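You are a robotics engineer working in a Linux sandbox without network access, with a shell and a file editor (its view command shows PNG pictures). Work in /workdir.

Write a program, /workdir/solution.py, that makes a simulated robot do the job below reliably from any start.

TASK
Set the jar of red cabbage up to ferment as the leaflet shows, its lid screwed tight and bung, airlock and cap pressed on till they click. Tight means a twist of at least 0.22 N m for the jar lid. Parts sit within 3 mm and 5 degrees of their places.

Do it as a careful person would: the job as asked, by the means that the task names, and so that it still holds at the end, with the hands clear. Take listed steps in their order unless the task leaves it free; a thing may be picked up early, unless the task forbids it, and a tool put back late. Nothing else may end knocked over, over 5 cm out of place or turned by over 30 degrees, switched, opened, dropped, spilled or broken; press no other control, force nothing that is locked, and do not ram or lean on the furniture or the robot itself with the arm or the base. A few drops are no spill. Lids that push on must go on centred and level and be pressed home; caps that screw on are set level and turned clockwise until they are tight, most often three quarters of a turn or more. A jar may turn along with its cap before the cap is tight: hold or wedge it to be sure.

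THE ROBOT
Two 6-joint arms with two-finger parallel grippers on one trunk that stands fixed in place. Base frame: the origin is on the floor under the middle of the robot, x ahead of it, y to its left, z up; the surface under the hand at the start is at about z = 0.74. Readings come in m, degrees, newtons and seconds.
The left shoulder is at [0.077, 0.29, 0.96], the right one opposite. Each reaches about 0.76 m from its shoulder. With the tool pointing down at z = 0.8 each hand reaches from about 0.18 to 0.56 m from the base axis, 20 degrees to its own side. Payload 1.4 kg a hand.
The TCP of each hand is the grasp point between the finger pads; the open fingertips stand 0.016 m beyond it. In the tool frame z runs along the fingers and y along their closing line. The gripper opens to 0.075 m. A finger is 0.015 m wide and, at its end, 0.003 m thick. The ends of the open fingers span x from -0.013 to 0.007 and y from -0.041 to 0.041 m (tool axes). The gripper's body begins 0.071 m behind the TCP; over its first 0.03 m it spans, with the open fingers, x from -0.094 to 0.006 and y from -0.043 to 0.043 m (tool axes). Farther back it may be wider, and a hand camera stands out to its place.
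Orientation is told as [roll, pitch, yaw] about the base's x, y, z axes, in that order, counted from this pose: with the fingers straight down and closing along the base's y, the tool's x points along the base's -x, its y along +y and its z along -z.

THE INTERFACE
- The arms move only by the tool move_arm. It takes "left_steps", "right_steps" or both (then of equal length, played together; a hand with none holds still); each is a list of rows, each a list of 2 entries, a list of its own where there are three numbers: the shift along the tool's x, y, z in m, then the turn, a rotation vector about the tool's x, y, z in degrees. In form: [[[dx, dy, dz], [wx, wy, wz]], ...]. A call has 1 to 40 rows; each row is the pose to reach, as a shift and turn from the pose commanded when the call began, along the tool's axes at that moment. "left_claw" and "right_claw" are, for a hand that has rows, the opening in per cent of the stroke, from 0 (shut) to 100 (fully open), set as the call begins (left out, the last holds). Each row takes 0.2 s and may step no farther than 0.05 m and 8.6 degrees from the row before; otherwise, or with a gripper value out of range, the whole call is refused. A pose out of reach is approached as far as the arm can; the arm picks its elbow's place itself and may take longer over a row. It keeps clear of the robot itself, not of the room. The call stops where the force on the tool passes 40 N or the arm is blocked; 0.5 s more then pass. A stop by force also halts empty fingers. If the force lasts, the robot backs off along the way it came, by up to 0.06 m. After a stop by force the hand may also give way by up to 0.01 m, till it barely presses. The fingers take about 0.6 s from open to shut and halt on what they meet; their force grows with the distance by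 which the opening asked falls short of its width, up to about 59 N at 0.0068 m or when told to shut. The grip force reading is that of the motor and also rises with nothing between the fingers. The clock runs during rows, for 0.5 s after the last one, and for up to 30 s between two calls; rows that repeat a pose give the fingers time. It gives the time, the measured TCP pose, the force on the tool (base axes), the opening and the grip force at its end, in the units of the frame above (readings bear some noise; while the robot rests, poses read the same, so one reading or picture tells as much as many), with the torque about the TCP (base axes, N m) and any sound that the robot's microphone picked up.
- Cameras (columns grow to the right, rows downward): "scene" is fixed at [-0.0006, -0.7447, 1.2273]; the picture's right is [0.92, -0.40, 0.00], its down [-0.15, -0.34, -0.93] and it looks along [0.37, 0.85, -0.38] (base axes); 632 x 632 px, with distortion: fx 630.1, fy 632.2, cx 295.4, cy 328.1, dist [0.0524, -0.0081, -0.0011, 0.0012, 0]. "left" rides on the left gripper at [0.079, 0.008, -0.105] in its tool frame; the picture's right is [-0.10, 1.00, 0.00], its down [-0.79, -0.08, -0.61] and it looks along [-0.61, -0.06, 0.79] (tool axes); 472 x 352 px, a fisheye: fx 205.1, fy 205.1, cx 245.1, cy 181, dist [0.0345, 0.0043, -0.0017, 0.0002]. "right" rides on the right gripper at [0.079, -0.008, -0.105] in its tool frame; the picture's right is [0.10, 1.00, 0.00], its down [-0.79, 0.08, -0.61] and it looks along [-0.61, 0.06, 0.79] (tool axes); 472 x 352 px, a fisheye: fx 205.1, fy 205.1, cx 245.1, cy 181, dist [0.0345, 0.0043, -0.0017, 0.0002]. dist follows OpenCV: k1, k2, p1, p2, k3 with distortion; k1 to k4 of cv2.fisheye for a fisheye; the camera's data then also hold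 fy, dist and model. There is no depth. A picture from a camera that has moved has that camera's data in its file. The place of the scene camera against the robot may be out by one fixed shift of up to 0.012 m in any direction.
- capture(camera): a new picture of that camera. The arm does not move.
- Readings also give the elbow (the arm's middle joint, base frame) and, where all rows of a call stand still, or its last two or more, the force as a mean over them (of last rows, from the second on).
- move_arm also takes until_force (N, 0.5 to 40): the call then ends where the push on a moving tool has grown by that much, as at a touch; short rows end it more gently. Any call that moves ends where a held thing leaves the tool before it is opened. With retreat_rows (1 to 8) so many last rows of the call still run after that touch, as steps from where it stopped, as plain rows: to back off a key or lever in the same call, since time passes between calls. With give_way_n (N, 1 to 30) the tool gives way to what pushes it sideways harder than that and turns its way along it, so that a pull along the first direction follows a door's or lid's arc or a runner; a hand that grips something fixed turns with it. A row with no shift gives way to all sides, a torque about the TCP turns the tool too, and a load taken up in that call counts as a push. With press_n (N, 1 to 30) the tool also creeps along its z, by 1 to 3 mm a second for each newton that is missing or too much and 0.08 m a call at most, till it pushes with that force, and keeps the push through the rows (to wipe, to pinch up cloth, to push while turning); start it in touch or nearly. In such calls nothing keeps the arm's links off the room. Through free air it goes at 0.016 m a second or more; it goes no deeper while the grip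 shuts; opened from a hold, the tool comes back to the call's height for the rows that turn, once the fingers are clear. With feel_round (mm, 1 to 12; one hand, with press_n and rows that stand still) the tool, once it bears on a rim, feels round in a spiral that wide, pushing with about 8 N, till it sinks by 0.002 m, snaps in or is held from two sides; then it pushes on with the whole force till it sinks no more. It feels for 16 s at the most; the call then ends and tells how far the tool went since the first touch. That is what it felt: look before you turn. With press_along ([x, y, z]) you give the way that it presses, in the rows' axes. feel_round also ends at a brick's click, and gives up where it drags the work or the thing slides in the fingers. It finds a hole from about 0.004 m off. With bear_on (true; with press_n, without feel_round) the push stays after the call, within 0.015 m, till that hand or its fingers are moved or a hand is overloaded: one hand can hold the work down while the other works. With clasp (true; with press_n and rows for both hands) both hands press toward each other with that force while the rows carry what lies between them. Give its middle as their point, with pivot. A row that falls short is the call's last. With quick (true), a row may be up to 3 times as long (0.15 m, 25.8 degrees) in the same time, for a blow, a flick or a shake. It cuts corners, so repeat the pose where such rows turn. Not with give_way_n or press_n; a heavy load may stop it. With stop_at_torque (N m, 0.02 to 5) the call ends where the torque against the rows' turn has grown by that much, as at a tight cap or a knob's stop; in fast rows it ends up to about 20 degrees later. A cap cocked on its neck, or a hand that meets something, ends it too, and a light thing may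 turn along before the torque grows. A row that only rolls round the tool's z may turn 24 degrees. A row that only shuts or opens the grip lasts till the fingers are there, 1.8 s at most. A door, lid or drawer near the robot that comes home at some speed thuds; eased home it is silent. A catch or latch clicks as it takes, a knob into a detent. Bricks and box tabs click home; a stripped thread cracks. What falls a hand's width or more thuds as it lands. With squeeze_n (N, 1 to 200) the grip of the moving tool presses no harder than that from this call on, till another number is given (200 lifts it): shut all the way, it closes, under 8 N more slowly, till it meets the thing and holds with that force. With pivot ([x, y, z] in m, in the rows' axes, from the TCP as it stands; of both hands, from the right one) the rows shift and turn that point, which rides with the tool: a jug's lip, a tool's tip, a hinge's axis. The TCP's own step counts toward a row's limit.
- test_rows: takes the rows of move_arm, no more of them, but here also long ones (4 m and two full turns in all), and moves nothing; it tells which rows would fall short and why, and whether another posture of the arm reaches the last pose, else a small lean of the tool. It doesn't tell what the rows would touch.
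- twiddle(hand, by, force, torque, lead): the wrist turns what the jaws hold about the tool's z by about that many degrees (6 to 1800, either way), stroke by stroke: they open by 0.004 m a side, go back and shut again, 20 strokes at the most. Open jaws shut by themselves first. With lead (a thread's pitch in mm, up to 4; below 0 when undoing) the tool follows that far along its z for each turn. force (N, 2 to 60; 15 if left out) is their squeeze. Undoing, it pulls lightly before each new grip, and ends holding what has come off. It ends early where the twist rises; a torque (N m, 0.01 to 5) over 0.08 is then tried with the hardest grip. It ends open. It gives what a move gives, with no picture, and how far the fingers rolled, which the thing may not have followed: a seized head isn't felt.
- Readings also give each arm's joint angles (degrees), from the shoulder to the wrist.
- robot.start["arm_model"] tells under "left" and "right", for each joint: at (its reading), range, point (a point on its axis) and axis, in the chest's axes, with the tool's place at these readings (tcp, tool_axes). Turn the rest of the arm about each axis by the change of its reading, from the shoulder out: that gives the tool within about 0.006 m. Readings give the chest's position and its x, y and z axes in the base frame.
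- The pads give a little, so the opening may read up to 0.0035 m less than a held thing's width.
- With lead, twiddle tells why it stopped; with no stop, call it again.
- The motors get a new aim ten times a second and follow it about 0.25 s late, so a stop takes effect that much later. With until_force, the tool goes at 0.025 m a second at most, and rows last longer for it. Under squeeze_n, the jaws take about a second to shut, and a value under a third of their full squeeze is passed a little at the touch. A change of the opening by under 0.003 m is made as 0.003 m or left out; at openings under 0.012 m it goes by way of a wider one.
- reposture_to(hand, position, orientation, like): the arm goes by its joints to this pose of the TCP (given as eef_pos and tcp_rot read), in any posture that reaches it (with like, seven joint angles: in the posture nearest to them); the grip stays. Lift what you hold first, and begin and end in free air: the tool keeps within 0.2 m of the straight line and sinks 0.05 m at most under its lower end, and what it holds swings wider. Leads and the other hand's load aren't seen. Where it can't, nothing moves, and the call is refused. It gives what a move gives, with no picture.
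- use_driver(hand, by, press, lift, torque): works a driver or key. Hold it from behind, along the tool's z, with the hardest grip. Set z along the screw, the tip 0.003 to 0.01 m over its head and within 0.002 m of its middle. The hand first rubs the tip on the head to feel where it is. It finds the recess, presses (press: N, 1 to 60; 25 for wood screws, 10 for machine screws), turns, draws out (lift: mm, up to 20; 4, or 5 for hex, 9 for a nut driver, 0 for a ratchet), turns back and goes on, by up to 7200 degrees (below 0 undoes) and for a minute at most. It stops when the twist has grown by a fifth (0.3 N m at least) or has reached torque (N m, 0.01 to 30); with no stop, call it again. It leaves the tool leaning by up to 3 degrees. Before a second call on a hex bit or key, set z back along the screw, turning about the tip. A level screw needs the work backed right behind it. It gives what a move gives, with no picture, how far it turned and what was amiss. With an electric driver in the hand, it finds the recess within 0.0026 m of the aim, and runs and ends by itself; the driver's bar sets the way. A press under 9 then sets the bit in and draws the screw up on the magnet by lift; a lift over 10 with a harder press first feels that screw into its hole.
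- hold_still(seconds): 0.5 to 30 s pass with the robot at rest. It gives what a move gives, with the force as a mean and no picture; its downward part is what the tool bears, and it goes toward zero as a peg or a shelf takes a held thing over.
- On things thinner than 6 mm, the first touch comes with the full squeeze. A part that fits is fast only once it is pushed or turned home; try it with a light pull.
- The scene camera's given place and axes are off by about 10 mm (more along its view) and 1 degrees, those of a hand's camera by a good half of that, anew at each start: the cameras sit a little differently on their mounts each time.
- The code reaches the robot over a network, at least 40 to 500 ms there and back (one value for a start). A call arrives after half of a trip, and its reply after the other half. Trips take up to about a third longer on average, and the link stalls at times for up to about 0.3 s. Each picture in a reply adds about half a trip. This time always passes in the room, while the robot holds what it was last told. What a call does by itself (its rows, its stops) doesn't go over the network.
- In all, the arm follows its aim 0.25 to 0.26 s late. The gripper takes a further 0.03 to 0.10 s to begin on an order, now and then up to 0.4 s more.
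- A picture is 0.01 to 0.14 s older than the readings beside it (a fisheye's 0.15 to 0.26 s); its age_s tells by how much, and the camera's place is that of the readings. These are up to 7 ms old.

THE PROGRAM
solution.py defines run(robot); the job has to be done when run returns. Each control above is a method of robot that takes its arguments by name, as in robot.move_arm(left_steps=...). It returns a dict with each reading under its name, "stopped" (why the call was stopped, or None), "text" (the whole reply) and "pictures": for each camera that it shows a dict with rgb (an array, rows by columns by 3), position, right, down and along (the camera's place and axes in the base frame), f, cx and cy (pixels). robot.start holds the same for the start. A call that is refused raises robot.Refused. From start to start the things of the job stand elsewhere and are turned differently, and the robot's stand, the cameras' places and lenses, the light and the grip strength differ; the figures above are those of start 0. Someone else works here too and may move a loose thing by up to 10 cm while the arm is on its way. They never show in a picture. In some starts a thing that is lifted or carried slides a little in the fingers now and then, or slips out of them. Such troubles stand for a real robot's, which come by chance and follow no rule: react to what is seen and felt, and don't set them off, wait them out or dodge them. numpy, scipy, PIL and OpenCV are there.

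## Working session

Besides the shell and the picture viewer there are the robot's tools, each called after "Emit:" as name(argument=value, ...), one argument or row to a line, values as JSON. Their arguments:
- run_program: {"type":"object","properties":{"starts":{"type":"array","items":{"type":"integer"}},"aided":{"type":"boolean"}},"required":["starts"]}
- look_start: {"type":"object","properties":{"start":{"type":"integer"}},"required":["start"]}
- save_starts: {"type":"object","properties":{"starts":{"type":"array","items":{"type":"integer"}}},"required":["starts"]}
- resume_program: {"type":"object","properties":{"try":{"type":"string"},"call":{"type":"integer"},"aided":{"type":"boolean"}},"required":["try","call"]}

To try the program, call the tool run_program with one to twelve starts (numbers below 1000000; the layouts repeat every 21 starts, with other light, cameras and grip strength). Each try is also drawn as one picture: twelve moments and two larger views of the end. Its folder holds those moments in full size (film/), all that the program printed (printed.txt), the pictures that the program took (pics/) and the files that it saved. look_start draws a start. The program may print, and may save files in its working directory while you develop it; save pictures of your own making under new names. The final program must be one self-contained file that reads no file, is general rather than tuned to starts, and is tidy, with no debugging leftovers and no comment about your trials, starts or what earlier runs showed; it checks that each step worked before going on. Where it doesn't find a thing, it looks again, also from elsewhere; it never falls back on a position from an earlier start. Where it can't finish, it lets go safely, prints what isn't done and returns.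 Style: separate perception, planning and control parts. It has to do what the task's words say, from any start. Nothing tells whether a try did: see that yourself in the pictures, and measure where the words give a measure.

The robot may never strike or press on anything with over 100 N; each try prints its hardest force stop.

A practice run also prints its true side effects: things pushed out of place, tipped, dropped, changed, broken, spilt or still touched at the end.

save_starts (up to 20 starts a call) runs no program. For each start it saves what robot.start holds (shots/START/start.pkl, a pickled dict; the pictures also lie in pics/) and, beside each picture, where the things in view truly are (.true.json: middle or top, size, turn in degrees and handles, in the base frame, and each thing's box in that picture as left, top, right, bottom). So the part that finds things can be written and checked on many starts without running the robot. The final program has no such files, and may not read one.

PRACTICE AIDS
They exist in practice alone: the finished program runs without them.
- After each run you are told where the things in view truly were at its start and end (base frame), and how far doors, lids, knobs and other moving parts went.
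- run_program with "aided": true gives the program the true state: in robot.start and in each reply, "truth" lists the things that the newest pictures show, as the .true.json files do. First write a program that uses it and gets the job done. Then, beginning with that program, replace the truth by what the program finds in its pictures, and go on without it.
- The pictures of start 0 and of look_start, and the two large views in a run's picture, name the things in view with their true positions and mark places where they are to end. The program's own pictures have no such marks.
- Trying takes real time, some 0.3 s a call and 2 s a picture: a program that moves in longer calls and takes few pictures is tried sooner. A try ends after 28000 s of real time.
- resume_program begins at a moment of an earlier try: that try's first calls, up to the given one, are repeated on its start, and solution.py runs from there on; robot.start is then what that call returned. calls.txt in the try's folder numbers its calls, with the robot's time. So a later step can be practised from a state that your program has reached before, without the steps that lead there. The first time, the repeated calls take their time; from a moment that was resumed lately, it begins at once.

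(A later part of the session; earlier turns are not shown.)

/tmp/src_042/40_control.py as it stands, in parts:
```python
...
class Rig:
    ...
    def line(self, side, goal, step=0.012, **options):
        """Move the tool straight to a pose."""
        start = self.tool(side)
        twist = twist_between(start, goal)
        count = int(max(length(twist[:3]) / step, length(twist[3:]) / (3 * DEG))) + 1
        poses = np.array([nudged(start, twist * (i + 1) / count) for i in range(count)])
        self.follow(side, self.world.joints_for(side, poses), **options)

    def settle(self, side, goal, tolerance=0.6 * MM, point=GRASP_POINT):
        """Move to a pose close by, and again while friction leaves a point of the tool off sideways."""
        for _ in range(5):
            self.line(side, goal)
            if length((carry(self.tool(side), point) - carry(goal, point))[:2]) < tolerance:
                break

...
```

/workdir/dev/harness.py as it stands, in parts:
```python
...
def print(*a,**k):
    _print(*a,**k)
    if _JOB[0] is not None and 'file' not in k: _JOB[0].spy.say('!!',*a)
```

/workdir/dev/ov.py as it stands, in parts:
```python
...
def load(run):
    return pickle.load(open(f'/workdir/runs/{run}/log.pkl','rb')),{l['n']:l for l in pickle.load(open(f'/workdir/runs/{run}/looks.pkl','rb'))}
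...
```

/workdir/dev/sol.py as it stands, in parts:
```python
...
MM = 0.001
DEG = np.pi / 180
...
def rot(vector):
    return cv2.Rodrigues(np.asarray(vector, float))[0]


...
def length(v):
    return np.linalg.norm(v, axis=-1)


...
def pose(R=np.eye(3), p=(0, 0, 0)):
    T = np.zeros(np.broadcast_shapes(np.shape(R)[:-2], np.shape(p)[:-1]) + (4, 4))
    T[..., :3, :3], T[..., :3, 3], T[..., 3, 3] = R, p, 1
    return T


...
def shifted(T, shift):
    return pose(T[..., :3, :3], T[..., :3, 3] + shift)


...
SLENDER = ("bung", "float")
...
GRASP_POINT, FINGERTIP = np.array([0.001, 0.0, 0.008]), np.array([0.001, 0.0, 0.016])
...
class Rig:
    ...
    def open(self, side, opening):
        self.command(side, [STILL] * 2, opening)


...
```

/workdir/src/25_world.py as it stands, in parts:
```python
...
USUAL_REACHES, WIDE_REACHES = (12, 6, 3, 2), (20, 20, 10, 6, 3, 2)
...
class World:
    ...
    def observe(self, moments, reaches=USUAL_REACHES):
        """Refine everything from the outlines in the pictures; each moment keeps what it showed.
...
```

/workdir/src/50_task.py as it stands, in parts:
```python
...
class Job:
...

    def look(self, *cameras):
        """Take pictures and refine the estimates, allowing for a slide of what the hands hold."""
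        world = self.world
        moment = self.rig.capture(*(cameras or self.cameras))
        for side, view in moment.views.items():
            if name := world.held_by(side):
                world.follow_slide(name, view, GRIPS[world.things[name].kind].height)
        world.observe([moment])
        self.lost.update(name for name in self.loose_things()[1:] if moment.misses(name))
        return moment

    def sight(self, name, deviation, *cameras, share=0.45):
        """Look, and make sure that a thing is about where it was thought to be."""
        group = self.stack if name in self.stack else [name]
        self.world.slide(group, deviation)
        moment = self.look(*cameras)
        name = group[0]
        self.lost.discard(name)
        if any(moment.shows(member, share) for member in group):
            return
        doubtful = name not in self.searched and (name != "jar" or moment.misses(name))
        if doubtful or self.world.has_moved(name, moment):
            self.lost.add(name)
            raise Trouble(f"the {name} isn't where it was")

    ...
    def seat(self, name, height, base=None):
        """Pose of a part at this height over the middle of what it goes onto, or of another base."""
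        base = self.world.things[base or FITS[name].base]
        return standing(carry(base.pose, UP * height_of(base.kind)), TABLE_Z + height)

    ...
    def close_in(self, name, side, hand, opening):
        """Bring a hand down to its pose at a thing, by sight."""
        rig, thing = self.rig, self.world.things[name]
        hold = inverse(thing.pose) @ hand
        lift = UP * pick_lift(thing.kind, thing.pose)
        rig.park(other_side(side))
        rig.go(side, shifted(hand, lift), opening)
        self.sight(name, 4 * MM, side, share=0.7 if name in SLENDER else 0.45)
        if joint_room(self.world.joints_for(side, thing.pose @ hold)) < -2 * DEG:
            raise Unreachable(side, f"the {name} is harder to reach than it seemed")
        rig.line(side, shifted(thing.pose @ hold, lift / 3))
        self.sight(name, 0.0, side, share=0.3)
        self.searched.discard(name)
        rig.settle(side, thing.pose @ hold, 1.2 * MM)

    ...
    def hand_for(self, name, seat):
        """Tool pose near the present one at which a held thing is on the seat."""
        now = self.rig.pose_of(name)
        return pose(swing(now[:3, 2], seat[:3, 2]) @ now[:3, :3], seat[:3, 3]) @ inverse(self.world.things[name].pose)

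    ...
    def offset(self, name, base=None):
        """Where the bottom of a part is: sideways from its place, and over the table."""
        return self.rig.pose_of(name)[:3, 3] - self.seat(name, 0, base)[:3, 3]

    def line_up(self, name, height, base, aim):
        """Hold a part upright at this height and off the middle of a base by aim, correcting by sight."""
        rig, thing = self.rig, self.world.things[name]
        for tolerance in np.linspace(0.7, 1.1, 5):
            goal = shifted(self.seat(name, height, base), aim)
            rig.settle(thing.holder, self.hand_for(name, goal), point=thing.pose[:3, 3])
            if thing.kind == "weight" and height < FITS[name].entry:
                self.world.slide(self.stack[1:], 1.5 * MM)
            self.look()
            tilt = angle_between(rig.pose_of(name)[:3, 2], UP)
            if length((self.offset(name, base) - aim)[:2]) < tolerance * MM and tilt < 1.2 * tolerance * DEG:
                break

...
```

```bash
cd /workdir && python3 - <<'EOF'
import sys
sys.path.insert(0,'/tmp'); from ed import sub
sub('50_task.py','''    def look(self, *cameras):''','''    def look(self, *cameras, reaches=USUAL_REACHES):''')
sub('50_task.py','''        world.observe([moment])
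        self.lost.update''','''        world.observe([moment], reaches)
        self.lost.update''')
sub('50_task.py','''    def sight(self, name, deviation, *cameras, share=0.45):''','''    def sight(self, name, deviation, *cameras, share=0.45, reaches=USUAL_REACHES):''')
sub('50_task.py','''        moment = self.look(*cameras)
        name = group[0]''','''        moment = self.look(*cameras, reaches=reaches)
        name = group[0]''')
sub('50_task.py','''share=0.7 if name in SLENDER else 0.45)''','''share=0.7 if name in SLENDER else 0.45, reaches=WIDE_REACHES)''')
EOF
grep -n "def look\|def sight\|observe\|\.look\b" dev/harness.py dev/full.py | head -20; python3 dev/offs.py 041 036 043 2>/dev/null | tail -8; python3 dev/offw.py 041 036 043 | tail -8
```

```text
dev/harness.py:70:_observe=World.observe
dev/harness.py:71:def _spy_observe(self,moments,*a,**k):
dev/harness.py:73:    if job is not None: job.spy.events.append(('observe',job.spy.n,[dict(n=getattr(m,'n',0),q=m.q,cams=list(m.views),white=getattr(m,'white',dict(job.rig.white))) for m in moments]))
dev/harness.py:74:    if job is None or len(moments)>1: return _observe(self,moments,*a,**k)
dev/harness.py:75:    before=state_of(job)['world'];r=_observe(self,moments,*a,**k);m=moments[0]
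dev/harness.py:82:World.observe=_spy_observe
041_start628   l held [   1.    0.  244.] 2 est [  1.3  -0.  244. ] 0.2 | landed [ 1.  0.] 0 est [ 0.5  0.3] | end [ 1.  0.]   r 1.0
041_start650   r held [   1.    1.  234.] 0 est [  1.1  -0.1 234.8] 0.0 | landed [ 1.  1.] 0 est [ 0.8  0.1] | end [ 1.  1.]   r 1.4
041_start673   l held [   0.    1.  243.] 1 est [   0.8    0.3  244.6] 0.4 | landed [ 0.  0.] 0 est [ 0.9  0.3] | end [ 0.  0.]   r 0.0
041_start698   l held [   0.    0.  240.] 0 est [  0.9  -0.4 240.9] 0.5 | landed [ 0.  0.] 0 est [ 0.  -0.5] | end [ 0.  0.]   r 0.0
043_start808   r held [   1.    0.  236.] 1 est [  1.2  -0.3 237.3] 0.3 | landed [ 1. -1.] 0 est [ 0.8 -0.5] | end [ 1. -1.]   r 1.4
043_start852   l held [  0.  -1. 242.] 1 est [  1.6  -0.8 242.7] 0.1 | landed [ 0. -1.] 0 est [ 0.6  0.2] | end [ 0. -1.]   r 1.0
043_start918   l held [   0.    0.  239.] 1 est [ -0.5  -0.2 240.1] 0.2 | landed [ 0. -1.] 0 est [-0.1  0. ] | end [ 0.  0.]   r 0.0
n 27 held 0.9428090415820634 held est 0.9437906233591965 held err 1.099663248117013 landed 1.2322818340454909 fall 1.0 check err 1.1068808360366464 end 1.18634202800348 later 0.5091750772173157
041_start628  g [  0   0] | w1 held [ -1  -1 125] g [ -1   0] w1 [ -1  -1] | w2 held [  0   0 129] g [  0   0] w1 [  0  -1] w2 [  0   0] | end [  0   0] [  0  -1] [  1   0] 1.0
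041_start650  g [  1   0] | w1 held [  1  -1 136] g [  1   0] w1 [ -1   0] | w2 held [  1   1 128] g [  1   0] w1 [  0   0] w2 [  1   1] | end [  0   0] [ -1   0] [  1   1] 1.4
041_start673  g [  1  -1] | w1 held [  0   0 125] g [  0   0] w1 [  1   1] | w2 held [  1  -1 134] g [  0   0] w1 [  1   1] w2 [  1  -1] | end [  0   0] [  0   0] [  0  -1] 1.0
041_start698  g [  0   1] | w1 held [  0   1 132] g [  0   1] w1 [  1   0] | w2 held [  0   0 134] g [  0   1] w1 [  1   0] w2 [  0   0] | end [  0   1] [  0   1] [  0   1] 1.0
043_start808  g [  0   1] | w1 held [  0  -1 133] g [ -1   0] w1 [ -1  -1] | w2 held [  0   1 136] g [ -1   0] w1 [ -1   0] w2 [  0   0] | end [  0   0] [ -1   0] [  0   0] 1.0
043_start852  g [  0   0] | w1 held [  0  -1 125] g [  0   0] w1 [  0  -1] | w2 held [  0   0 129] g [  0   0] w1 [  0  -1] w2 [  0   0] | end [  0   0] [  0  -1] [  0   1] 1.0
043_start918  g [  0   0] | w1 held [  0   0 122] g [ -1   0] w1 [ -2   0] | w2 held [  0   0 129] g [ -1   0] w1 [ -2   0] w2 [  0   0] | end [  0   0] [ -1   0] [  0   0] 1.0
27 g 0.72 w1held 1.09 g 1.32 w1 1.74 w2held 0.86 g 0.79 w1 1.28 w2 0.88 eg 1.00 ew1 1.29 ew2 1.28
```

```bash
cd /workdir && python3 - <<'EOF'
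import sys
sys.path.insert(0,'/tmp'); from ed import sub
sub('50_task.py','''        for tolerance in np.linspace(0.7, 1.1, 5):
            goal = shifted(self.seat(name, height, base), aim)
            rig.settle(thing.holder, self.hand_for(name, goal), point=thing.pose[:3, 3])
''','''        for tolerance in np.linspace(0.5, 1.1, 6) * MM:
            goal = shifted(self.seat(name, height, base), aim)
            rig.settle(thing.holder, self.hand_for(name, goal), 0.7 * tolerance, thing.pose[:3, 3])
''')
sub('50_task.py','''            if length((self.offset(name, base) - aim)[:2]) < tolerance * MM and tilt < 1.2 * tolerance * DEG:
''','''            if length((self.offset(name, base) - aim)[:2]) < tolerance and tilt < (0.3 + tolerance / MM) * DEG:
''')
sub('40_control.py','''    def settle(self, side, goal, tolerance=0.6 * MM, point=GRASP_POINT):''','''    def settle(self, side, goal, tolerance, point=GRASP_POINT):''')
sub('40_control.py','''        for _ in range(5):
            self.line(side, goal)''','''        for _ in range(7):
            self.line(side, goal)''')
EOF
grep -n "settle(" src/*.py dev/harness.py dev/full.py; python3 dev/build.py dev dev/full.py; cp -r src /tmp/src_044
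```

```text
src/40_control.py:131:    def settle(self, side, goal, tolerance, point=GRASP_POINT):
src/50_task.py:214:        rig.settle(side, thing.pose @ hold, 1.2 * MM)
src/50_task.py:339:            rig.settle(thing.holder, self.hand_for(name, goal), 0.7 * tolerance, thing.pose[:3, 3])
src/50_task.py:474:            rig.settle(side, self.on_knob(first, tilt), 1.2 * MM)
```

Emit:
run_program(
  starts=[962,984,1006,1050,1072,1094,1116,1138,1160,1182,1204,1336],
  aided=true,
)

```text
start 962: the program ran to its end; ended at 785 s after 523 calls; force stops 0; side effects: none; picture: runs/044_start962/film.png
truly, at the start (base frame, m): pickling jar middle [0.46, 0.193, 0.815], turned 132.0 degrees; pressing grid middle [0.8, 0.25, 0.763], turned -63.0 degrees; pickle weight middle [0.658, 0.186, 0.748], turned 130.0 degrees; pickle weight middle [0.629, 0.1, 0.748], turned -152.0 degrees; airlock float middle [0.277, 0.0, 0.758], turned -53.0 degrees; jar lid middle [0.748, 0.42, 0.756], turned 84.0 degrees; rubber bung middle [0.268, -0.081, 0.755], turned 151.0 degrees; airlock middle [0.496, 0.033, 0.757], turned -153.0 degrees; airlock cap middle [0.34, 0.092, 0.748], turned -28.0 degrees; airlock stand middle [0.385, -0.145, 0.752], turned -135.0 degrees
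truly, at the end (base frame, m): pickling jar middle [0.46, 0.193, 0.815], turned 131.0 degrees; pressing grid middle [0.46, 0.194, 0.863], turned -78.0 degrees; pickle weight middle [0.459, 0.194, 0.852], turned 155.0 degrees; pickle weight middle [0.459, 0.194, 0.868], turned -177.0 degrees; airlock float middle [0.461, 0.193, 0.956], turned -7.0 degrees; jar lid middle [0.46, 0.193, 0.895], turned 58.0 degrees; rubber bung middle [0.46, 0.193, 0.912], turned -168.0 degrees; airlock middle [0.46, 0.193, 0.945], turned -127.0 degrees; airlock cap middle [0.46, 0.193, 0.98], turned -3.0 degrees; cactus middle [0.355, -0.609, 0.82], turned 179.0 degrees
Fitting the grid: the grid isn't where it was.

start 984: the program ran to its end; ended at 1271 s after 698 calls; force stops 0; side effects: none; picture: runs/044_start984/film.png
truly, at the start (base frame, m): pickling jar middle [0.502, 0.114, 0.815], turned -101.0 degrees; pressing grid middle [0.582, 0.401, 0.763], turned 177.0 degrees; pickle weight middle [0.486, 0.344, 0.748], turned 108.0 degrees; pickle weight middle [0.314, 0.362, 0.748], turned 2.0 degrees; airlock float middle [0.425, -0.122, 0.758], turned 170.0 degrees; jar lid middle [0.382, 0.463, 0.756], turned -92.0 degrees; rubber bung middle [0.624, 0.033, 0.755], turned -44.0 degrees; airlock middle [0.48, -0.198, 0.757], turned 146.0 degrees; airlock cap middle [0.441, -0.027, 0.748], turned 42.0 degrees; airlock stand middle [0.525, -0.08, 0.752], turned -90.0 degrees
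truly, at the end (base frame, m): pickling jar middle [0.502, 0.114, 0.815], turned -101.0 degrees; pressing grid middle [0.501, 0.114, 0.863], turned 143.0 degrees; pickle weight middle [0.5, 0.114, 0.868], turned 73.0 degrees; pickle weight middle [0.5, 0.115, 0.852], turned -73.0 degrees; airlock float middle [0.502, 0.114, 0.956], turned -171.0 degrees; jar lid middle [0.502, 0.114, 0.895], turned -144.0 degrees; rubber bung middle [0.502, 0.114, 0.912], turned -29.0 degrees; airlock middle [0.502, 0.114, 0.945], turned -140.0 degrees; airlock cap middle [0.502, 0.114, 0.98], turned 63.0 degrees
Fitting the weight 1: the left arm was stopped: stopped in row 4 (left hand): the held thing left the tool; the commanded pose is now the measured one.
Fitting the weight 1: the left arm was stopped: stopped in row 5 (left hand): the held thing left the tool; the commanded pose is now the measured one.
Fitting the weight 1: the left arm was stopped: stopped in row 5 (left hand): the held thing left the tool; the commanded pose is now the measured one.
Fitting the weight 1: the left arm was stopped: stopped in row 6 (left hand): the held thing left the tool; the commanded pose is now the measured one.

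start 1006: the program ran to its end; ended at 824 s after 552 calls; force stops 0; side effects: none; picture: runs/044_start1006/film.png
truly, at the start (base frame, m): pickling jar middle [0.508, 0.087, 0.815], turned -97.0 degrees; pressing grid middle [0.417, 0.279, 0.763], turned 68.0 degrees; pickle weight middle [0.541, 0.284, 0.748], turned 121.0 degrees; pickle weight middle [0.636, 0.434, 0.748], turned 112.0 degrees; airlock float middle [0.415, -0.219, 0.758], turned 127.0 degrees; jar lid middle [0.408, 0.499, 0.756], turned -10.0 degrees; rubber bung middle [0.349, 0.151, 0.755], turned 17.0 degrees; airlock middle [0.375, -0.139, 0.757], turned 113.0 degrees; airlock cap middle [0.48, -0.036, 0.748], turned -131.0 degrees; airlock stand middle [0.525, -0.13, 0.752], turned -90.0 degrees
truly, at the end (base frame, m): pickling jar middle [0.51, 0.091, 0.815], turned -113.0 degrees; pressing grid middle [0.51, 0.091, 0.863], turned 28.0 degrees; pickle weight middle [0.51, 0.091, 0.868], turned 83.0 degrees; pickle weight middle [0.511, 0.091, 0.852], turned 62.0 degrees; airlock float middle [0.509, 0.092, 0.956], turned 151.0 degrees; jar lid middle [0.51, 0.091, 0.895], turned -80.0 degrees; rubber bung middle [0.51, 0.091, 0.912], turned 21.0 degrees; airlock middle [0.51, 0.091, 0.945], turned -118.0 degrees; airlock cap middle [0.51, 0.091, 0.98], turned -146.0 degrees
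Fitting the airlock: the left arm was stopped: stopped in row 7 (left hand): the held thing left the tool; the commanded pose is now the measured one.

start 1050: the program ran to its end; ended at 766 s after 560 calls; force stops 0; side effects: none; picture: runs/044_start1050/film.png
truly, at the start (base frame, m): pickling jar middle [0.513, 0.074, 0.815], turned 56.0 degrees; pressing grid middle [0.319, 0.179, 0.763], turned -15.0 degrees; pickle weight middle [0.341, 0.293, 0.748], turned 13.0 degrees; pickle weight middle [0.535, 0.238, 0.748], turned 48.0 degrees; airlock float middle [0.246, 0.07, 0.758], turned -41.0 degrees; jar lid middle [0.524, 0.382, 0.756], turned 165.0 degrees; rubber bung middle [0.426, -0.287, 0.755], turned -81.0 degrees; airlock middle [0.37, 0.044, 0.757], turned -75.0 degrees; airlock cap middle [0.349, -0.17, 0.748], turned -6.0 degrees; airlock stand middle [0.475, -0.08, 0.752], turned -90.0 degrees
truly, at the end (base frame, m): pickling jar middle [0.51, 0.072, 0.815], turned 53.0 degrees; pressing grid middle [0.51, 0.073, 0.863], turned -3.0 degrees; airlock float middle [0.512, 0.072, 0.956], turned 15.0 degrees; jar lid middle [0.51, 0.072, 0.895], turned 124.0 degrees; rubber bung middle [0.51, 0.072, 0.912], turned -40.0 degrees; airlock middle [0.51, 0.072, 0.945], turned 154.0 degrees; airlock cap middle [0.51, 0.072, 0.98], turned 25.0 degrees

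start 1072: the program ran to its end; ended at 1052 s after 597 calls; force stops 0; side effects: none; picture: runs/044_start1072/film.png
truly, at the start (base frame, m): pickling jar middle [0.519, 0.081, 0.815], turned 148.0 degrees; pressing grid middle [0.459, -0.084, 0.763], turned -57.0 degrees; pickle weight middle [0.677, -0.022, 0.748], turned 45.0 degrees; pickle weight middle [0.564, 0.232, 0.748], turned -61.0 degrees; airlock float middle [0.51, -0.193, 0.758], turned 45.0 degrees; jar lid middle [0.729, 0.321, 0.756], turned -73.0 degrees; rubber bung middle [0.274, -0.047, 0.755], turned 47.0 degrees; airlock middle [0.464, -0.254, 0.757], turned -158.0 degrees; airlock cap middle [0.285, -0.234, 0.748], turned -170.0 degrees; airlock stand middle [0.385, -0.216, 0.752], turned -135.0 degrees; leaflet middle [0.665, -0.274, 0.873], turned -136.0 degrees
truly, at the end (base frame, m): pickling jar middle [0.518, 0.082, 0.815], turned 147.0 degrees; pressing grid middle [0.519, 0.081, 0.863], turned -43.0 degrees; pickle weight middle [0.52, 0.082, 0.852], turned 64.0 degrees; pickle weight middle [0.52, 0.082, 0.868], turned -76.0 degrees; airlock float middle [0.52, 0.085, 0.956], turned -149.0 degrees; jar lid middle [0.518, 0.082, 0.895], turned -100.0 degrees; rubber bung middle [0.518, 0.082, 0.912], turned 90.0 degrees; airlock middle [0.518, 0.082, 0.945], turned 144.0 degrees; airlock cap middle [0.518, 0.082, 0.98], turned -120.0 degrees; cactus middle [0.355, -0.679, 0.82], turned 179.0 degrees; airlock stand middle [0.385, -0.216, 0.752], turned -135.0 degrees
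Fitting the float: the float isn't where it was.

start 1094: the program ran to its end; ended at 838 s after 589 calls; force stops 0; side effects: none; picture: runs/044_start1094/film.png
truly, at the start (base frame, m): pickling jar middle [0.576, 0.021, 0.815], turned 118.0 degrees; pressing grid middle [0.401, 0.294, 0.763], turned 165.0 degrees; pickle weight middle [0.414, -0.046, 0.748], turned -150.0 degrees; pickle weight middle [0.529, 0.333, 0.748], turned 67.0 degrees; airlock float middle [0.422, -0.165, 0.758], turned 132.0 degrees; jar lid middle [0.421, 0.54, 0.756], turned -12.0 degrees; rubber bung middle [0.316, -0.176, 0.755], turned -66.0 degrees; airlock middle [0.512, 0.225, 0.757], turned 66.0 degrees; airlock cap middle [0.382, -0.287, 0.748], turned 167.0 degrees; airlock stand middle [0.525, -0.13, 0.752], turned -90.0 degrees
truly, at the end (base frame, m): pickling jar middle [0.575, 0.022, 0.815], turned 117.0 degrees; pressing grid middle [0.575, 0.022, 0.863], turned 134.0 degrees; pickle weight middle [0.576, 0.022, 0.852], turned -130.0 degrees; pickle weight middle [0.575, 0.021, 0.868], turned 45.0 degrees; airlock float middle [0.575, 0.021, 0.956], turned 152.0 degrees; jar lid middle [0.575, 0.022, 0.895], turned -73.0 degrees; rubber bung middle [0.575, 0.022, 0.912], turned -26.0 degrees; airlock middle [0.575, 0.022, 0.945], turned 151.0 degrees; airlock cap middle [0.575, 0.022, 0.98], turned -162.0 degrees

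start 1116: the program ran to its end; ended at 923 s after 591 calls; force stops 0; side effects: none; picture: runs/044_start1116/film.png
truly, at the start (base frame, m): pickling jar middle [0.618, 0.075, 0.815], turned -15.0 degrees; pressing grid middle [0.358, 0.093, 0.763], turned 58.0 degrees; pickle weight middle [0.444, 0.023, 0.748], turned 36.0 degrees; pickle weight middle [0.478, 0.196, 0.748], turned -151.0 degrees; airlock float middle [0.212, -0.263, 0.758], turned -147.0 degrees; jar lid middle [0.58, 0.297, 0.756], turned 28.0 degrees; rubber bung middle [0.5, -0.072, 0.755], turned -124.0 degrees; airlock middle [0.48, -0.275, 0.757], turned -25.0 degrees; airlock cap middle [0.342, -0.22, 0.748], turned -119.0 degrees; airlock stand middle [0.385, -0.145, 0.752], turned -135.0 degrees
truly, at the end (base frame, m): pickling jar middle [0.615, 0.075, 0.815], turned -21.0 degrees; pressing grid middle [0.616, 0.076, 0.863], turned 68.0 degrees; pickle weight middle [0.616, 0.076, 0.868], turned 44.0 degrees; pickle weight middle [0.615, 0.076, 0.852], turned -170.0 degrees; airlock float middle [0.617, 0.074, 0.956], turned -52.0 degrees; jar lid middle [0.615, 0.075, 0.895], turned -3.0 degrees; rubber bung middle [0.615, 0.075, 0.912], turned -108.0 degrees; airlock middle [0.615, 0.075, 0.945], turned -149.0 degrees; airlock cap middle [0.615, 0.075, 0.98], turned -125.0 degrees; cactus middle [0.355, -0.609, 0.82], turned 179.0 degrees
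Fitting the weight 1: the left arm was stopped: stopped in row 5 (left hand): the held thing left the tool; the commanded pose is now the measured one.

start 1138: the program ran to its end; ended at 938 s after 571 calls; force stops 0; side effects: none; picture: runs/044_start1138/film.png
truly, at the start (base frame, m): pickling jar middle [0.597, 0.005, 0.815], turned -107.0 degrees; pressing grid middle [0.647, 0.186, 0.763], turned 78.0 degrees; pickle weight middle [0.406, -0.041, 0.748], turned -121.0 degrees; pickle weight middle [0.53, 0.291, 0.748], turned -138.0 degrees; airlock float middle [0.49, -0.25, 0.758], turned -178.0 degrees; jar lid middle [0.396, 0.342, 0.756], turned -19.0 degrees; rubber bung middle [0.522, -0.127, 0.755], turned 59.0 degrees; airlock middle [0.584, -0.394, 0.757], turned -68.0 degrees; airlock cap middle [0.372, -0.315, 0.748], turned -153.0 degrees; airlock stand middle [0.575, -0.23, 0.752], turned -90.0 degrees
truly, at the end (base frame, m): pickling jar middle [0.596, 0.004, 0.815], turned -107.0 degrees; pressing grid middle [0.596, 0.006, 0.863], turned 58.0 degrees; pickle weight middle [0.596, 0.006, 0.852], turned -132.0 degrees; pickle weight middle [0.596, 0.005, 0.868], turned 163.0 degrees; airlock float middle [0.596, 0.005, 0.956], turned -148.0 degrees; jar lid middle [0.596, 0.004, 0.895], turned -46.0 degrees; rubber bung middle [0.596, 0.004, 0.912], turned 71.0 degrees; airlock middle [0.596, 0.004, 0.945], turned -170.0 degrees; airlock cap middle [0.596, 0.004, 0.98], turned -94.0 degrees

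start 1160: the program ran to its end; ended at 997 s after 679 calls; force stops 0; side effects: none; picture: runs/044_start1160/film.png
truly, at the start (base frame, m): pickling jar middle [0.554, 0.067, 0.815], turned -150.0 degrees; pressing grid middle [0.43, 0.221, 0.763], turned -107.0 degrees; pickle weight middle [0.578, 0.206, 0.748], turned -27.0 degrees; pickle weight middle [0.395, 0.098, 0.748], turned -40.0 degrees; airlock float middle [0.456, -0.154, 0.758], turned -88.0 degrees; jar lid middle [0.526, 0.43, 0.756], turned -150.0 degrees; rubber bung middle [0.481, -0.315, 0.755], turned 139.0 degrees; airlock middle [0.629, -0.088, 0.757], turned -40.0 degrees; airlock cap middle [0.422, -0.018, 0.748], turned -106.0 degrees; airlock stand middle [0.575, -0.13, 0.752], turned -90.0 degrees
truly, at the end (base frame, m): pickling jar middle [0.554, 0.066, 0.815], turned -150.0 degrees; pressing grid middle [0.555, 0.066, 0.863], turned -122.0 degrees; pickle weight middle [0.555, 0.066, 0.868], turned -41.0 degrees; pickle weight middle [0.555, 0.067, 0.852], turned -36.0 degrees; airlock float middle [0.552, 0.066, 0.956], turned -74.0 degrees; jar lid middle [0.554, 0.066, 0.895], turned 164.0 degrees; rubber bung middle [0.554, 0.066, 0.912], turned 178.0 degrees; airlock middle [0.554, 0.066, 0.945], turned -96.0 degrees; airlock cap middle [0.554, 0.066, 0.98], turned -90.0 degrees
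Fitting the airlock: the right arm was stopped: stopped in row 7 (right hand): the held thing left the tool; the commanded pose is now the measured one.

start 1182: the program ran to its end; ended at 1260 s after 699 calls; force stops 0; side effects: none; picture: runs/044_start1182/film.png
truly, at the start (base frame, m): pickling jar middle [0.518, -0.192, 0.815], turned -92.0 degrees; pressing grid middle [0.649, 0.401, 0.763], turned 160.0 degrees; pickle weight middle [0.45, 0.094, 0.748], turned -146.0 degrees; pickle weight middle [0.54, 0.199, 0.748], turned -46.0 degrees; airlock float middle [0.63, 0.004, 0.758], turned -166.0 degrees; jar lid middle [0.499, 0.345, 0.756], turned -67.0 degrees; rubber bung middle [0.421, -0.329, 0.755], turned 20.0 degrees; airlock middle [0.454, -0.044, 0.757], turned 110.0 degrees; airlock cap middle [0.53, -0.008, 0.748], turned 152.0 degrees; airlock stand middle [0.625, -0.18, 0.752], turned -90.0 degrees
truly, at the end (base frame, m): pickling jar middle [0.517, -0.191, 0.815], turned -103.0 degrees; pressing grid middle [0.517, -0.191, 0.863], turned 119.0 degrees; pickle weight middle [0.517, -0.19, 0.852], turned 168.0 degrees; pickle weight middle [0.518, -0.191, 0.868], turned -108.0 degrees; airlock float middle [0.517, -0.191, 0.956], turned 175.0 degrees; jar lid middle [0.517, -0.191, 0.895], turned -129.0 degrees; rubber bung middle [0.517, -0.191, 0.912], turned 41.0 degrees; airlock middle [0.517, -0.191, 0.945], turned -171.0 degrees; airlock cap middle [0.517, -0.191, 0.98], turned 132.0 degrees
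Fitting the weight 2: the weight 2 isn't where it was.
Fitting the weight 2: the weight 2 isn't where it was.

start 1204: the program ran to its end; ended at 938 s after 649 calls; force stops 0; side effects: none; picture: runs/044_start1204/film.png
truly, at the start (base frame, m): pickling jar middle [0.569, 0.168, 0.815], turned 167.0 degrees; pressing grid middle [0.422, 0.224, 0.763], turned -47.0 degrees; pickle weight middle [0.518, 0.475, 0.748], turned 120.0 degrees; pickle weight middle [0.547, 0.368, 0.748], turned -157.0 degrees; airlock float middle [0.546, 0.009, 0.758], turned 175.0 degrees; jar lid middle [0.387, 0.069, 0.756], turned -12.0 degrees; rubber bung middle [0.336, -0.188, 0.755], turned 115.0 degrees; airlock middle [0.427, -0.212, 0.757], turned 23.0 degrees; airlock cap middle [0.416, -0.046, 0.748], turned 72.0 degrees; airlock stand middle [0.525, -0.18, 0.752], turned -90.0 degrees
truly, at the end (base frame, m): pickling jar middle [0.568, 0.167, 0.815], turned 166.0 degrees; pressing grid middle [0.569, 0.166, 0.863], turned -53.0 degrees; pickle weight middle [0.569, 0.167, 0.852], turned 87.0 degrees; pickle weight middle [0.568, 0.167, 0.868], turned 178.0 degrees; airlock float middle [0.569, 0.167, 0.956], turned 179.0 degrees; jar lid middle [0.568, 0.167, 0.895], turned 2.0 degrees; rubber bung middle [0.568, 0.167, 0.912], turned 153.0 degrees; airlock middle [0.568, 0.167, 0.945], turned -137.0 degrees; airlock cap middle [0.568, 0.167, 0.98], turned 102.0 degrees
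Fitting the float: the float isn't where it was.

start 1336: the program ran to its end; ended at 923 s after 536 calls; force stops 0; side effects: none; picture: runs/044_start1336/film.png
truly, at the start (base frame, m): pickling jar middle [0.38, 0.05, 0.815], turned 150.0 degrees; pressing grid middle [0.521, 0.168, 0.763], turned -156.0 degrees; pickle weight middle [0.785, 0.253, 0.748], turned 175.0 degrees; pickle weight middle [0.568, -0.007, 0.748], turned -146.0 degrees; airlock float middle [0.221, -0.223, 0.758], turned 164.0 degrees; jar lid middle [0.69, 0.066, 0.756], turned 172.0 degrees; rubber bung middle [0.342, -0.384, 0.755], turned -138.0 degrees; airlock middle [0.509, -0.184, 0.757], turned 152.0 degrees; airlock cap middle [0.472, -0.064, 0.748], turned 143.0 degrees; airlock stand middle [0.385, -0.216, 0.752], turned -135.0 degrees
truly, at the end (base frame, m): pickling jar middle [0.379, 0.05, 0.815], turned 149.0 degrees; pressing grid middle [0.378, 0.05, 0.863], turned -173.0 degrees; pickle weight middle [0.378, 0.051, 0.868], turned 136.0 degrees; pickle weight middle [0.379, 0.05, 0.852], turned -128.0 degrees; airlock float middle [0.378, 0.051, 0.956], turned -116.0 degrees; jar lid middle [0.379, 0.05, 0.895], turned 152.0 degrees; rubber bung middle [0.379, 0.05, 0.912], turned -68.0 degrees; airlock middle [0.379, 0.05, 0.945], turned 75.0 degrees; airlock cap middle [0.379, 0.05, 0.98], turned 158.0 degrees; cactus middle [0.355, -0.679, 0.82], turned 179.0 degrees; airlock stand middle [0.385, -0.216, 0.752], turned -135.0 degrees
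Fitting the float: the float isn't where it was.
```

```bash
cd /workdir; python3 dev/offs.py 044; python3 dev/offw.py 044; python3 dev/t_pickerr.py 044 | grep -i float; sed -n '/^===== float$/,/^===== cap/p' runs/044_start1072/trace.txt | grep -v "^#.*capture" | cut -c1-200 | tail -42
```

```text
044_start1006  l held [  1.  -1. 243.] 4 est [  1.3  -0.8 243.5] 0.1 | landed [-1.  1.] 0 est [-0.5  0.7] | end [-1.  1.]   r 1.4
044_start1050  l held [   0.    0.  240.] 0 est [  0.9  -0.7 240.3] 0.3 | landed [ 0. -1.] 0 est [ 0.9 -0.8] | end [ 2.  0.]   r 2.0
044_start1072  r held [   1.    0.  237.] 0 est [   1.1    0.4  238.3] 0.1 | landed [ 2.  3.] 0 est [ 2.1  2.6] | end [ 2.  3.]   r 3.6
044_start1094  l held [ -1.  -1. 240.] 1 est [  0.1  -0.8 242.1] 0.1 | landed [ 0. -1.] 0 est [-0.  -0.5] | end [ 0. -1.]   r 1.0
044_start1116  l held [  1.  -1. 241.] 2 est [  0.9  -0.7 243.6] 0.2 | landed [ 2. -1.] 0 est [ 1.6 -1.3] | end [ 2. -1.]   r 2.2
044_start1138  r held [   0.    0.  238.] 1 est [   0.6    0.3  240.3] 0.2 | landed [ 1.  0.] 0 est [ 0.7  0.2] | end [ 0.  1.]   r 1.0
044_start1160  l held [   0.    0.  240.] 1 est [   1.2    0.   240.5] 0.0 | landed [-2.  0.] 0 est [-0.9  0.4] | end [-2.  0.]   r 2.0
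044_start1182  r held [   0.    0.  240.] 2 est [  0.7  -0.  240.7] 0.1 | landed [ 0.  0.] 0 est [ 0.2  0.2] | end [ 0.  0.]   r 0.0
044_start1204  l held [   1.    0.  240.] 0 est [   0.8    0.4  241.4] 0.4 | landed [ 1.  0.] 0 est [ 0.6  0.5] | end [ 1.  0.]   r 1.0
044_start1336  l held [   0.    0.  246.] 3 est [   1.     0.   247.1] 0.5 | landed [-1.  1.] 0 est [-0.4  0.8] | end [-1.  1.]   r 1.4
044_start962   l held [   0.    0.  241.] 1 est [   1.3    0.1  241.3] 0.2 | landed [ 1.  0.] 0 est [ 1.2 -0.1] | end [ 1.  0.]   r 1.0
044_start984   l held [   0.    0.  242.] 0 est [  1.7  -0.2 243.1] 0.2 | landed [ 0.  0.] 0 est [ 1.3 -0.2] | end [ 0.  0.]   r 0.0
n 12 held 0.816496580927726 held est 1.1460075625114057 held err 0.9643650760992956 landed 1.6072751268321592 fall 1.5545631755148024 check err 0.7088723439378913 end 1.6832508230603471 later 0.7637626158259737
044_start1006 g [  0   0] | w1 held [  0  -1 129] g [  0   0] w1 [  1  -1] | w2 held [  0   0 128] g [  1   0] w1 [  1  -1] w2 [  0   0] | end [  0   0] [  1   0] [  0   0] 1.0
044_start1050 g [ -1   0] | w1 held [ -1   0 123] g [  1   1] w1 [  2   2] | w2 held [ -1   0 131] g [  0   1] w1 [  1   1] w2 [ -1   0] | end [  0   1] [  1   1] [  0   0] 1.4
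044_start1072 g [  1   0] | w1 held [  1   0 138] g [  1   0] w1 [  0  -1] | w2 held [  1   0 130] g [  1   0] w1 [  0  -1] w2 [  1   0] | end [  1  -1] [  2   0] [  2   0] 2.0
044_start1094 g [  0   0] | w1 held [  0   0 134] g [  0   0] w1 [  0   1] | w2 held [ -1   0 133] g [  0   0] w1 [  0   1] w2 [ -1   0] | end [  0   0] [  1   0] [  0  -1] 1.0
044_start1116 g [  1   0] | w1 held [  1   0 132] g [  0   0] w1 [ -1   1] | w2 held [  2   0 133] g [  1   0] w1 [  0   1] w2 [  2   0] | end [  1   1] [  0   1] [  1   1] 1.4
044_start1138 g [  0   0] | w1 held [  0   1 133] g [  1   2] w1 [  0   1] | w2 held [  1   0 136] g [  1   1] w1 [  1   1] w2 [  0   0] | end [  0   2] [  0   2] [  0   1] 2.0
044_start1160 g [  0   0] | w1 held [  0   0 127] g [  0   3] w1 [  0   4] | w2 held [  1  -1 132] g [  1   0] w1 [  1   1] w2 [  1  -1] | end [  1   0] [  1   1] [  1   0] 1.4
044_start1182 g [  0   0] | w1 held [ -1   0 130] g [ -1  -1] w1 [ -1   0] | w2 held [  0  -1 137] g [ -1  -1] w1 [ -1   0] w2 [  0  -1] | end [  0   0] [  0   1] [  1   0] 1.0
044_start1204 g [  1   1] | w1 held [  1   0 127] g [  0   0] w1 [  1   0] | w2 held [  0   0 130] g [  0   0] w1 [  1   0] w2 [  0   0] | end [  1  -1] [  1   0] [  0   0] 1.4
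044_start1336 g [  0   0] | w1 held [  0   0 129] g [ -1   0] w1 [ -1   0] | w2 held [  0   0 138] g [ -1   0] w1 [ -1   0] w2 [ -1   1] | end [ -1   0] [  0   0] [ -1   1] 1.4
044_start962  g [  0   0] | w1 held [  0   0 136] g [  0   1] w1 [ -1   0] | w2 held [ -1   1 131] g [  0   1] w1 [ -1   0] w2 [ -1   1] | end [  0   1] [ -1   1] [ -1   1] 1.4
044_start984  g [  0   1] | w1 held [  0   0 121] g [  0   0] w1 [  0   1] | w2 held [ -2   0 128] g [ -1   1] w1 [ -1   1] w2 [ -2   0] | end [ -1   0] [ -2   1] [ -2   0] 2.2
12 g 0.71 w1held 0.76 g 1.32 w1 1.73 w2held 1.19 g 1.04 w1 1.19 w2 1.22 eg 1.12 ew1 1.41 ew2 1.22
[ 5.229e+02 -1.670e+01 -2.000e-01  1.200e+00  1.000e+00] 044_start1072 float right
[535.3 -49.6   0.8   1.8   0.8] 044_start984 float left
[ 5.526e+02 -7.610e+01  8.000e+00  6.000e-01  5.000e-01] 044_start1336 float left
[568.9 -77.1   2.8   1.9   1. ] 044_start1116 float left
[572.5 -53.6  -0.8   2.1   0.9] 044_start1094 float left
[ 5.828e+02 -4.970e+01 -1.000e-01  1.500e+00  1.000e+00] 044_start1160 float left
[595.  -28.   -1.3   1.5   0.8] 044_start1204 float left
[608.5 -56.9   1.4   1.5   0.9] 044_start1006 float left
[626.1 -27.5  -0.8   1.3   0.9] 044_start1182 float right
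#523 t927 move r n15 d[-18.   -4.2   8.8] {'right_claw': 50.67} -> p[ 577.9 -141.5  827.1] F[ 0.7  0.5 -0.7] M[0.03, 0.0, -0.02] w37.7 g0  
   seen r.float:117/121
#525 t929 move r n4 d[19.3  1.1 11.5]  -> p[ 578.8 -137.9  807.3] F[-0.3  0.2  0.5] M[-0.02, -0.01, 0.03] w37.7 g0  
   seen r.float:127/132
#527 t931 move r n4 d[11.8 -1.   7.1]  -> p[ 578.2 -138.6  793.3] F[-0.2 -0.1  1.2] M[0.01, 0.0, -0.02] w37.7 g0  
#528 t934 move r n3 d[0. 0. 0.] {'squeeze_n': 15, 'right_claw': 0.0} -> p[ 577.7 -139.4  792.8] F[-0.   0.   0.5] M[0.0, -0.01, -0.01] w21.3 g16  
#529 t936 move r n6 d[-30.3   0.8 -19.1]  -> p[ 577.8 -140.8  826.5] F[ 0.4  0.3 -1.1] M[-0.02, -0.03, -0.02] w21.3 g17  
   slid [-0.8  0.  -0.6] 0.0
   seen r.float:120/123
   held float true[  68. -227.   51.] tilt0 est[  68.8 -230.    52. ] tilt0.2 err[ 0.8 -3.   1. ] inhand [-0.1 -0.1  8.2] sd [1.  0.2 1.9]
-- bring float
#531 t940 move r n14 d[-148.5  170.7 -268. ]  -> p[ 457.2   42.6 1099.8] F[-0.6 -0.3 -0.7] M[0.02, -0.03, 0.03] w21.3 g16  
   seen r.lid:89/89 r.bung:20/24 r.float:84/117 r.airlock:61/98
   held float true[-51. -43. 321.] tilt0 est[-51.  -44.  323.4] tilt0.1 err[ 0.  -1.   2.4] inhand [-0.1 -0.1  7.8] sd [0.9 0.2 1.8]
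#533 t942 move r n6 d[-2.4 -0.8 78.6]  -> p[ 508.6   86.4 1064.3] F[-1.7 -1.5 -0.8] M[0.02, 0.01, 0.0] w21.3 g16  
#534 t947 move l n18 d[ 103.5 -330.5  -48.4] {'left_claw': 100.0} -> p[ 403.7  198.  1079. ] F[ 0.7 -0.1  0.7] M[-0.01, 0.02, 0.0] w75.0 g0  
   seen l.cab:32/91 l.jar:11/50 l.lid:107/132 l.bung:12/20 l.float:34/46 l.cap:37/37 l.airlock:61/80 r.lid:50/54 r.bung:23/29 r.float:98/117 r.airlock:51/131
   held float true[  0.   1. 286.] tilt0 est[  0.7   0.6 287.2] tilt0.3 err[ 0.7 -0.4  1.2] inhand [-0.3 -0.1  8.3] sd [0.4 0.2 0.8]
-- enter float
#537 t950 move r n4 d[16.4 -0.3  9. ]  -> p[ 508.2   85.5 1041.9] F[1.9 1.4 0.9] M[0.02, 0.07, 0.02] w21.3 g16  
#538 t951 move r n3 d[-1.4  0.  -0.4]  -> p[ 509.1   86.2 1045.9] F[-1.3 -1.1 -1. ] M[-0.03, 0.03, -0.01] w21.3 g16  
#539 t952 move r n3 d[0.6 0.1 0.1]  -> p[ 508.8   86.5 1045.8] F[0.  0.1 0.4] M[0.01, 0.01, -0.01] w21.3 g16  
#540 t954 move r n3 d[ 0.5 -0.1  0.1]  -> p[ 508.2   85.9 1044.3] F[-0.1  0.2 -0. ] M[0.02, 0.04, -0.04] w21.3 g16  
#541 t955 move r n3 d[-0.3 -0.1  0.1]  -> p[ 508.2   86.3 1045.2] F[-1.  -0.8 -0.6] M[0.03, -0.03, 0.01] w21.3 g16  
#542 t957 move r n3 d[ 0.1 -0.3  0.2]  -> p[ 509.    86.  1045.7] F[-1.7 -1.4 -0.7] M[-0.02, 0.0, 0.0] w21.3 g16  
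#543 t958 move r n3 d[0.5 0.1 0.2]  -> p[ 509.    86.1 1045.8] F[-1.  -0.8 -0.9] M[0.02, 0.01, 0.05] w21.3 g16  
   seen l.cab:37/91 l.jar:10/50 l.lid:109/132 l.bung:11/20 l.float:33/43 l.cap:37/37 l.airlock:49/71 r.lid:70/70 r.bung:26/33 r.float:117/119 r.airlock:59/119
   held float true[  0.   0. 267.] tilt0 est[  0.8   0.4 268.4] tilt0.1 err[0.8 0.4 1.4] inhand [-0.2 -0.1  8.3] sd [0.4 0.1 0.6]
#546 t962 move r n8 d[14.  -0.2  8.4]  -> p[ 508.5   85.4 1027.2] F[1.3 1.  0.8] M[-0.03, 0.0, 0.0] w21.3 g17  
   seen l.cab:47/91 l.jar:10/50 l.lid:109/132 l.bung:11/20 l.cap:37/37 l.airlock:40/71 r.lid:96/98 r.bung:32/38 r.float:61/62 r.airlock:64/133
   held float true[  0.   0. 248.] tilt1 est[  0.1  -0.3 249.5] tilt0.6 err[ 0.1 -0.3  1.5] inhand [-0.2 -0.2  8.2] sd [0.5 0.2 0.7]
#549 t964 move r n4 d[ 8.2 -0.1  5.4]  -> p[ 509.1   85.6 1018.4] F[-0.7 -0.1 -0.1] M[-0.01, 0.01, 0.01] w21.3 g16  
#550 t966 move r n3 d[-0.2  0.1  0.5]  -> p[ 509.5   86.  1016.4] F[1.9 1.4 0.4] M[0.0, -0.03, 0.01] w21.3 g16  
   seen l.cab:40/91 l.jar:10/50 l.lid:108/132 l.bung:12/20 l.cap:37/37 l.airlock:25/68 r.lid:104/114 r.bung:35/40 r.float:38/39 r.airlock:75/141
   held float true[  1.   0. 237.] tilt0 est[  1.1   0.4 238.3] tilt0.1 err[0.1 0.4 1.3] inhand [-0.2 -0.2  8.2] sd [0.5 0.2 0.7]
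#553 t973 move r n2 d[0. 0. 0.] {'right_claw': 37.33} -> p[ 509.2   85.8 1016.4] F[-1.  -0.9  1.9] M[-0.01, 0.01, -0.02] w23.5 g0  
#554 t975 move r n6 d[-33.4  -0.1 -20.2]  -> p[ 507.4   84.6 1050.8] F[ 0.2 -0.1 -0.9] M[-0.05, 0.01, -0.02] w28.3 g0  
   seen l.cab:38/90 l.jar:10/50 l.lid:110/131 l.bung:8/19 l.float:49/55 l.cap:37/37 l.airlock:48/80 r.lid:69/70 r.bung:27/32 r.float:99/109 r.airlock:59/136
   check float true[  2.   3. 216.] tilt0 est[  2.1   2.6 217. ] tilt0.9 err[ 0.1 -0.4  1. ] [('sunk float', np.int64(55), np.int64(49)), ('sunk float', np.int64(109), np.int64(99))]
===== float true[  2.   3. 216.] tilt0 est[  0.7   0.2 216.1] tilt0.0 err[-1.3 -2.8  0.1]
== checkpoint float 556
===== cap
```

```bash
cd /workdir && cat dev/offs.py; cat > dev/t_kick.py <<'EOF'
import sys,glob,re,numpy as np,pickle
rows=[]
for f in sorted(sum((glob.glob(f'/workdir/runs/{p}*/trace.txt') for p in sys.argv[1:]),[])):
    T=open(f).read()
    if '-- enter float' not in T or '===== cap' not in T: continue
    seg=T.split('-- enter float')[-1].split('===== cap')[0]
    h=re.findall(r'held float true\[(.*?)\] tilt(\d+) est\[(.*?)\] tilt([\d.]+).*inhand \[(.*?)\]',seg);c=re.findall(r'check float true\[(.*?)\] tilt(\d+) est\[(.*?)\]',seg)
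    o=re.findall(r"#(\d+) t\d+ move (.) n2 .*_claw.*F\[(.*?)\].* w([\d.]+)",seg)
    if not(h and c and o): continue
    A=lambda s:np.array(s.split(),float)
    n=int(o[-1][0]);side={'l':'left','r':'right'}[o[-1][1]]
    log=pickle.load(open(f.replace('trace.txt','log.pkl'),'rb'));rot=log[n][2][side+'_tcp_rot']
    held=A(h[-1][0]);land=A(c[0][0]);k=land[:2]-held[:2];a=np.radians(rot[2])
    rows.append((np.hypot(*k),np.hypot(*land[:2]),held[2],int(h[-1][1]),float(o[-1][3]),-rot[1],k@[np.cos(a),np.sin(a)],k@[-np.sin(a),np.cos(a)],A(o[-1][2])[2],f.split('/')[-2],side))
rows.sort(reverse=True)
for r in rows[:22]: print('kick %.1f land %.1f z %.0f tilt %d w %.1f handtilt %.0f fwd %.1f side %.1f Fz %.1f'%r[:9],*r[9:])
a=np.array([r[:9] for r in rows]);print(len(a),'mean',a.mean(0).round(1),'sd',a.std(0).round(1));print(np.corrcoef(a.T)[0].round(2))
print('late',[(r[0].round(1),r[4]) for r in rows if r[4]<27])
print('landed hist',np.histogram(a[:,1],[0,0.5,1.2,1.7,2.1,2.5,2.9,3.3,9])[0])
EOF
python3 dev/t_kick.py 03 04
```

```text
import sys,glob,re,pickle,os,numpy as np
np.set_printoptions(precision=1,suppress=True,linewidth=200,sign=' ')
def vec(s): return np.array([float(x) for x in s.split()])
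rows=[]
for d in sorted(sum((glob.glob(f'/workdir/runs/{p}_*') for p in sys.argv[1:]),[])):
    if not os.path.exists(d+'/trace.txt'): continue
    L=open(d+'/trace.txt').read().split('\n');held=None;chk=None;side=None
    for l in L:
        m=re.search(r'held float true\[(.*?)\] tilt(\d+) est\[(.*?)\] tilt(\S+)',l)
        if m: held=(vec(m[1]),int(m[2]),vec(m[3]),float(m[4]))
        m=re.search(r'check float true\[(.*?)\] tilt(\d+) est\[(.*?)\]',l)
        if m: chk=(vec(m[1]),int(m[2]),vec(m[3]))
        m=re.search(r'grasp float (\w+)',l)
        if m: side=m[1]
    if not chk: continue
    c=d+'/end.pkl'
    if not os.path.exists(c):
        log=pickle.load(open(d+'/log.pkl','rb'))
        pickle.dump([(n,kw,{k:v for k,v in r.items() if k not in('pictures','text','arm_model')}) for n,kw,r in log],open(c,'wb'))
    log=pickle.load(open(c,'rb'));end=None
    for n,kw,r in log:
        t={x['name']:x for x in r.get('truth',[])}
        if 'airlock float' in t and 'pickling jar' in t: end=(np.array(t['airlock float']['centre'])-t['pickling jar']['centre'])[:2]*1000
    print(d[14:].ljust(14),side[0],'held',held[0],held[1],'est',held[2],held[3],'| landed',chk[0][:2],chk[1],'est',chk[2][:2],'| end',end,'  r %.1f'%np.hypot(*end))
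    rows.append(np.r_[held[0][:2],held[2][:2],chk[0][:2],chk[2][:2],end])
R=np.array(rows);rms=lambda a:np.sqrt((a**2).sum(1).mean())
print('n',len(R),'held',rms(R[:,:2]),'held est',rms(R[:,2:4]),'held err',rms(R[:,2:4]-R[:,:2]),'landed',rms(R[:,4:6]),'fall',rms(R[:,4:6]-R[:,:2]),'check err',rms(R[:,6:8]-R[:,4:6]),'end',rms(R[:,8:]),'later',rms(R[:,8:]-R[:,4:6]))
kick 3.2 land 3.6 z 237 tilt 0 w 23.5 handtilt 59 fwd 2.7 side 1.6 Fz 1.9 044_start1072 right
kick 2.8 land 1.4 z 243 tilt 5 w 28.2 handtilt 51 fwd -2.6 side 1.0 Fz -0.1 035_start75 left
kick 2.8 land 1.4 z 243 tilt 4 w 28.4 handtilt 50 fwd -2.5 side 1.3 Fz 0.3 044_start1006 left
kick 2.2 land 3.2 z 242 tilt 1 w 28.1 handtilt 53 fwd 2.2 side -0.3 Fz -0.2 034_start43 left
kick 2.2 land 2.2 z 242 tilt 1 w 28.1 handtilt 49 fwd -2.2 side -0.3 Fz -0.3 035_start69 right
kick 2.2 land 2.2 z 241 tilt 1 w 28.1 handtilt 38 fwd 2.1 side -0.7 Fz -0.8 036_start104 right
kick 2.0 land 2.0 z 240 tilt 1 w 28.3 handtilt 50 fwd -1.8 side -0.8 Fz -0.7 044_start1160 left
kick 2.0 land 1.4 z 240 tilt 1 w 28.3 handtilt 32 fwd 2.0 side 0.4 Fz -0.1 036_start99 left
kick 1.4 land 3.2 z 241 tilt 4 w 28.2 handtilt -41 fwd -1.3 side 0.6 Fz 0.9 035_start76 right
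kick 1.4 land 2.2 z 242 tilt 3 w 28.6 handtilt 49 fwd -1.3 side 0.5 Fz 0.3 036_start96 left
kick 1.4 land 2.2 z 240 tilt 1 w 28.1 handtilt 51 fwd -1.3 side 0.5 Fz -0.1 036_start89 left
kick 1.4 land 1.4 z 246 tilt 3 w 27.9 handtilt 53 fwd -1.4 side 0.0 Fz -0.5 044_start1336 left
kick 1.4 land 1.4 z 239 tilt 1 w 28.1 handtilt 54 fwd -0.3 side 1.4 Fz -0.3 036_start94 right
kick 1.4 land 1.0 z 252 tilt 1 w 27.9 handtilt 32 fwd -1.4 side 0.1 Fz -0.0 041_start496 left
kick 1.4 land 1.0 z 247 tilt 1 w 28.1 handtilt 51 fwd 0.0 side -1.4 Fz -0.1 036_start97 left
kick 1.4 land 0.0 z 243 tilt 1 w 28.2 handtilt 54 fwd -1.4 side -0.4 Fz 0.3 034_start54 right
kick 1.0 land 2.2 z 241 tilt 2 w 28.4 handtilt 55 fwd 0.9 side 0.3 Fz -0.7 044_start1116 left
kick 1.0 land 1.4 z 239 tilt 2 w 28.3 handtilt 51 fwd -0.9 side -0.4 Fz -0.3 035_start68 left
kick 1.0 land 1.4 z 236 tilt 1 w 28.1 handtilt 55 fwd -0.5 side -0.9 Fz 0.5 043_start808 right
kick 1.0 land 1.0 z 242 tilt 2 w 28.5 handtilt 47 fwd -0.9 side -0.3 Fz 0.0 035_start82 left
kick 1.0 land 1.0 z 242 tilt 2 w 28.3 handtilt 49 fwd -0.4 side 0.9 Fz -0.5 041_start474 left
kick 1.0 land 1.0 z 241 tilt 2 w 28.1 handtilt 50 fwd -0.9 side -0.5 Fz 0.1 031_start9 left
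62 mean [ 9.00e-01  1.10e+00  2.41e+02  1.00e+00  2.82e+01  4.62e+01 -1.00e-01
  1.00e-01 -0.00e+00] sd [ 0.8  0.8  2.5  1.1  0.6 15.1  1.   0.6  0.5]
[ 1.    0.49  0.15  0.42 -0.36 -0.02 -0.1   0.22  0.14]
late [(np.float64(3.2), 23.5)]
landed hist [13 28 11  1  6  0  2  1]
```

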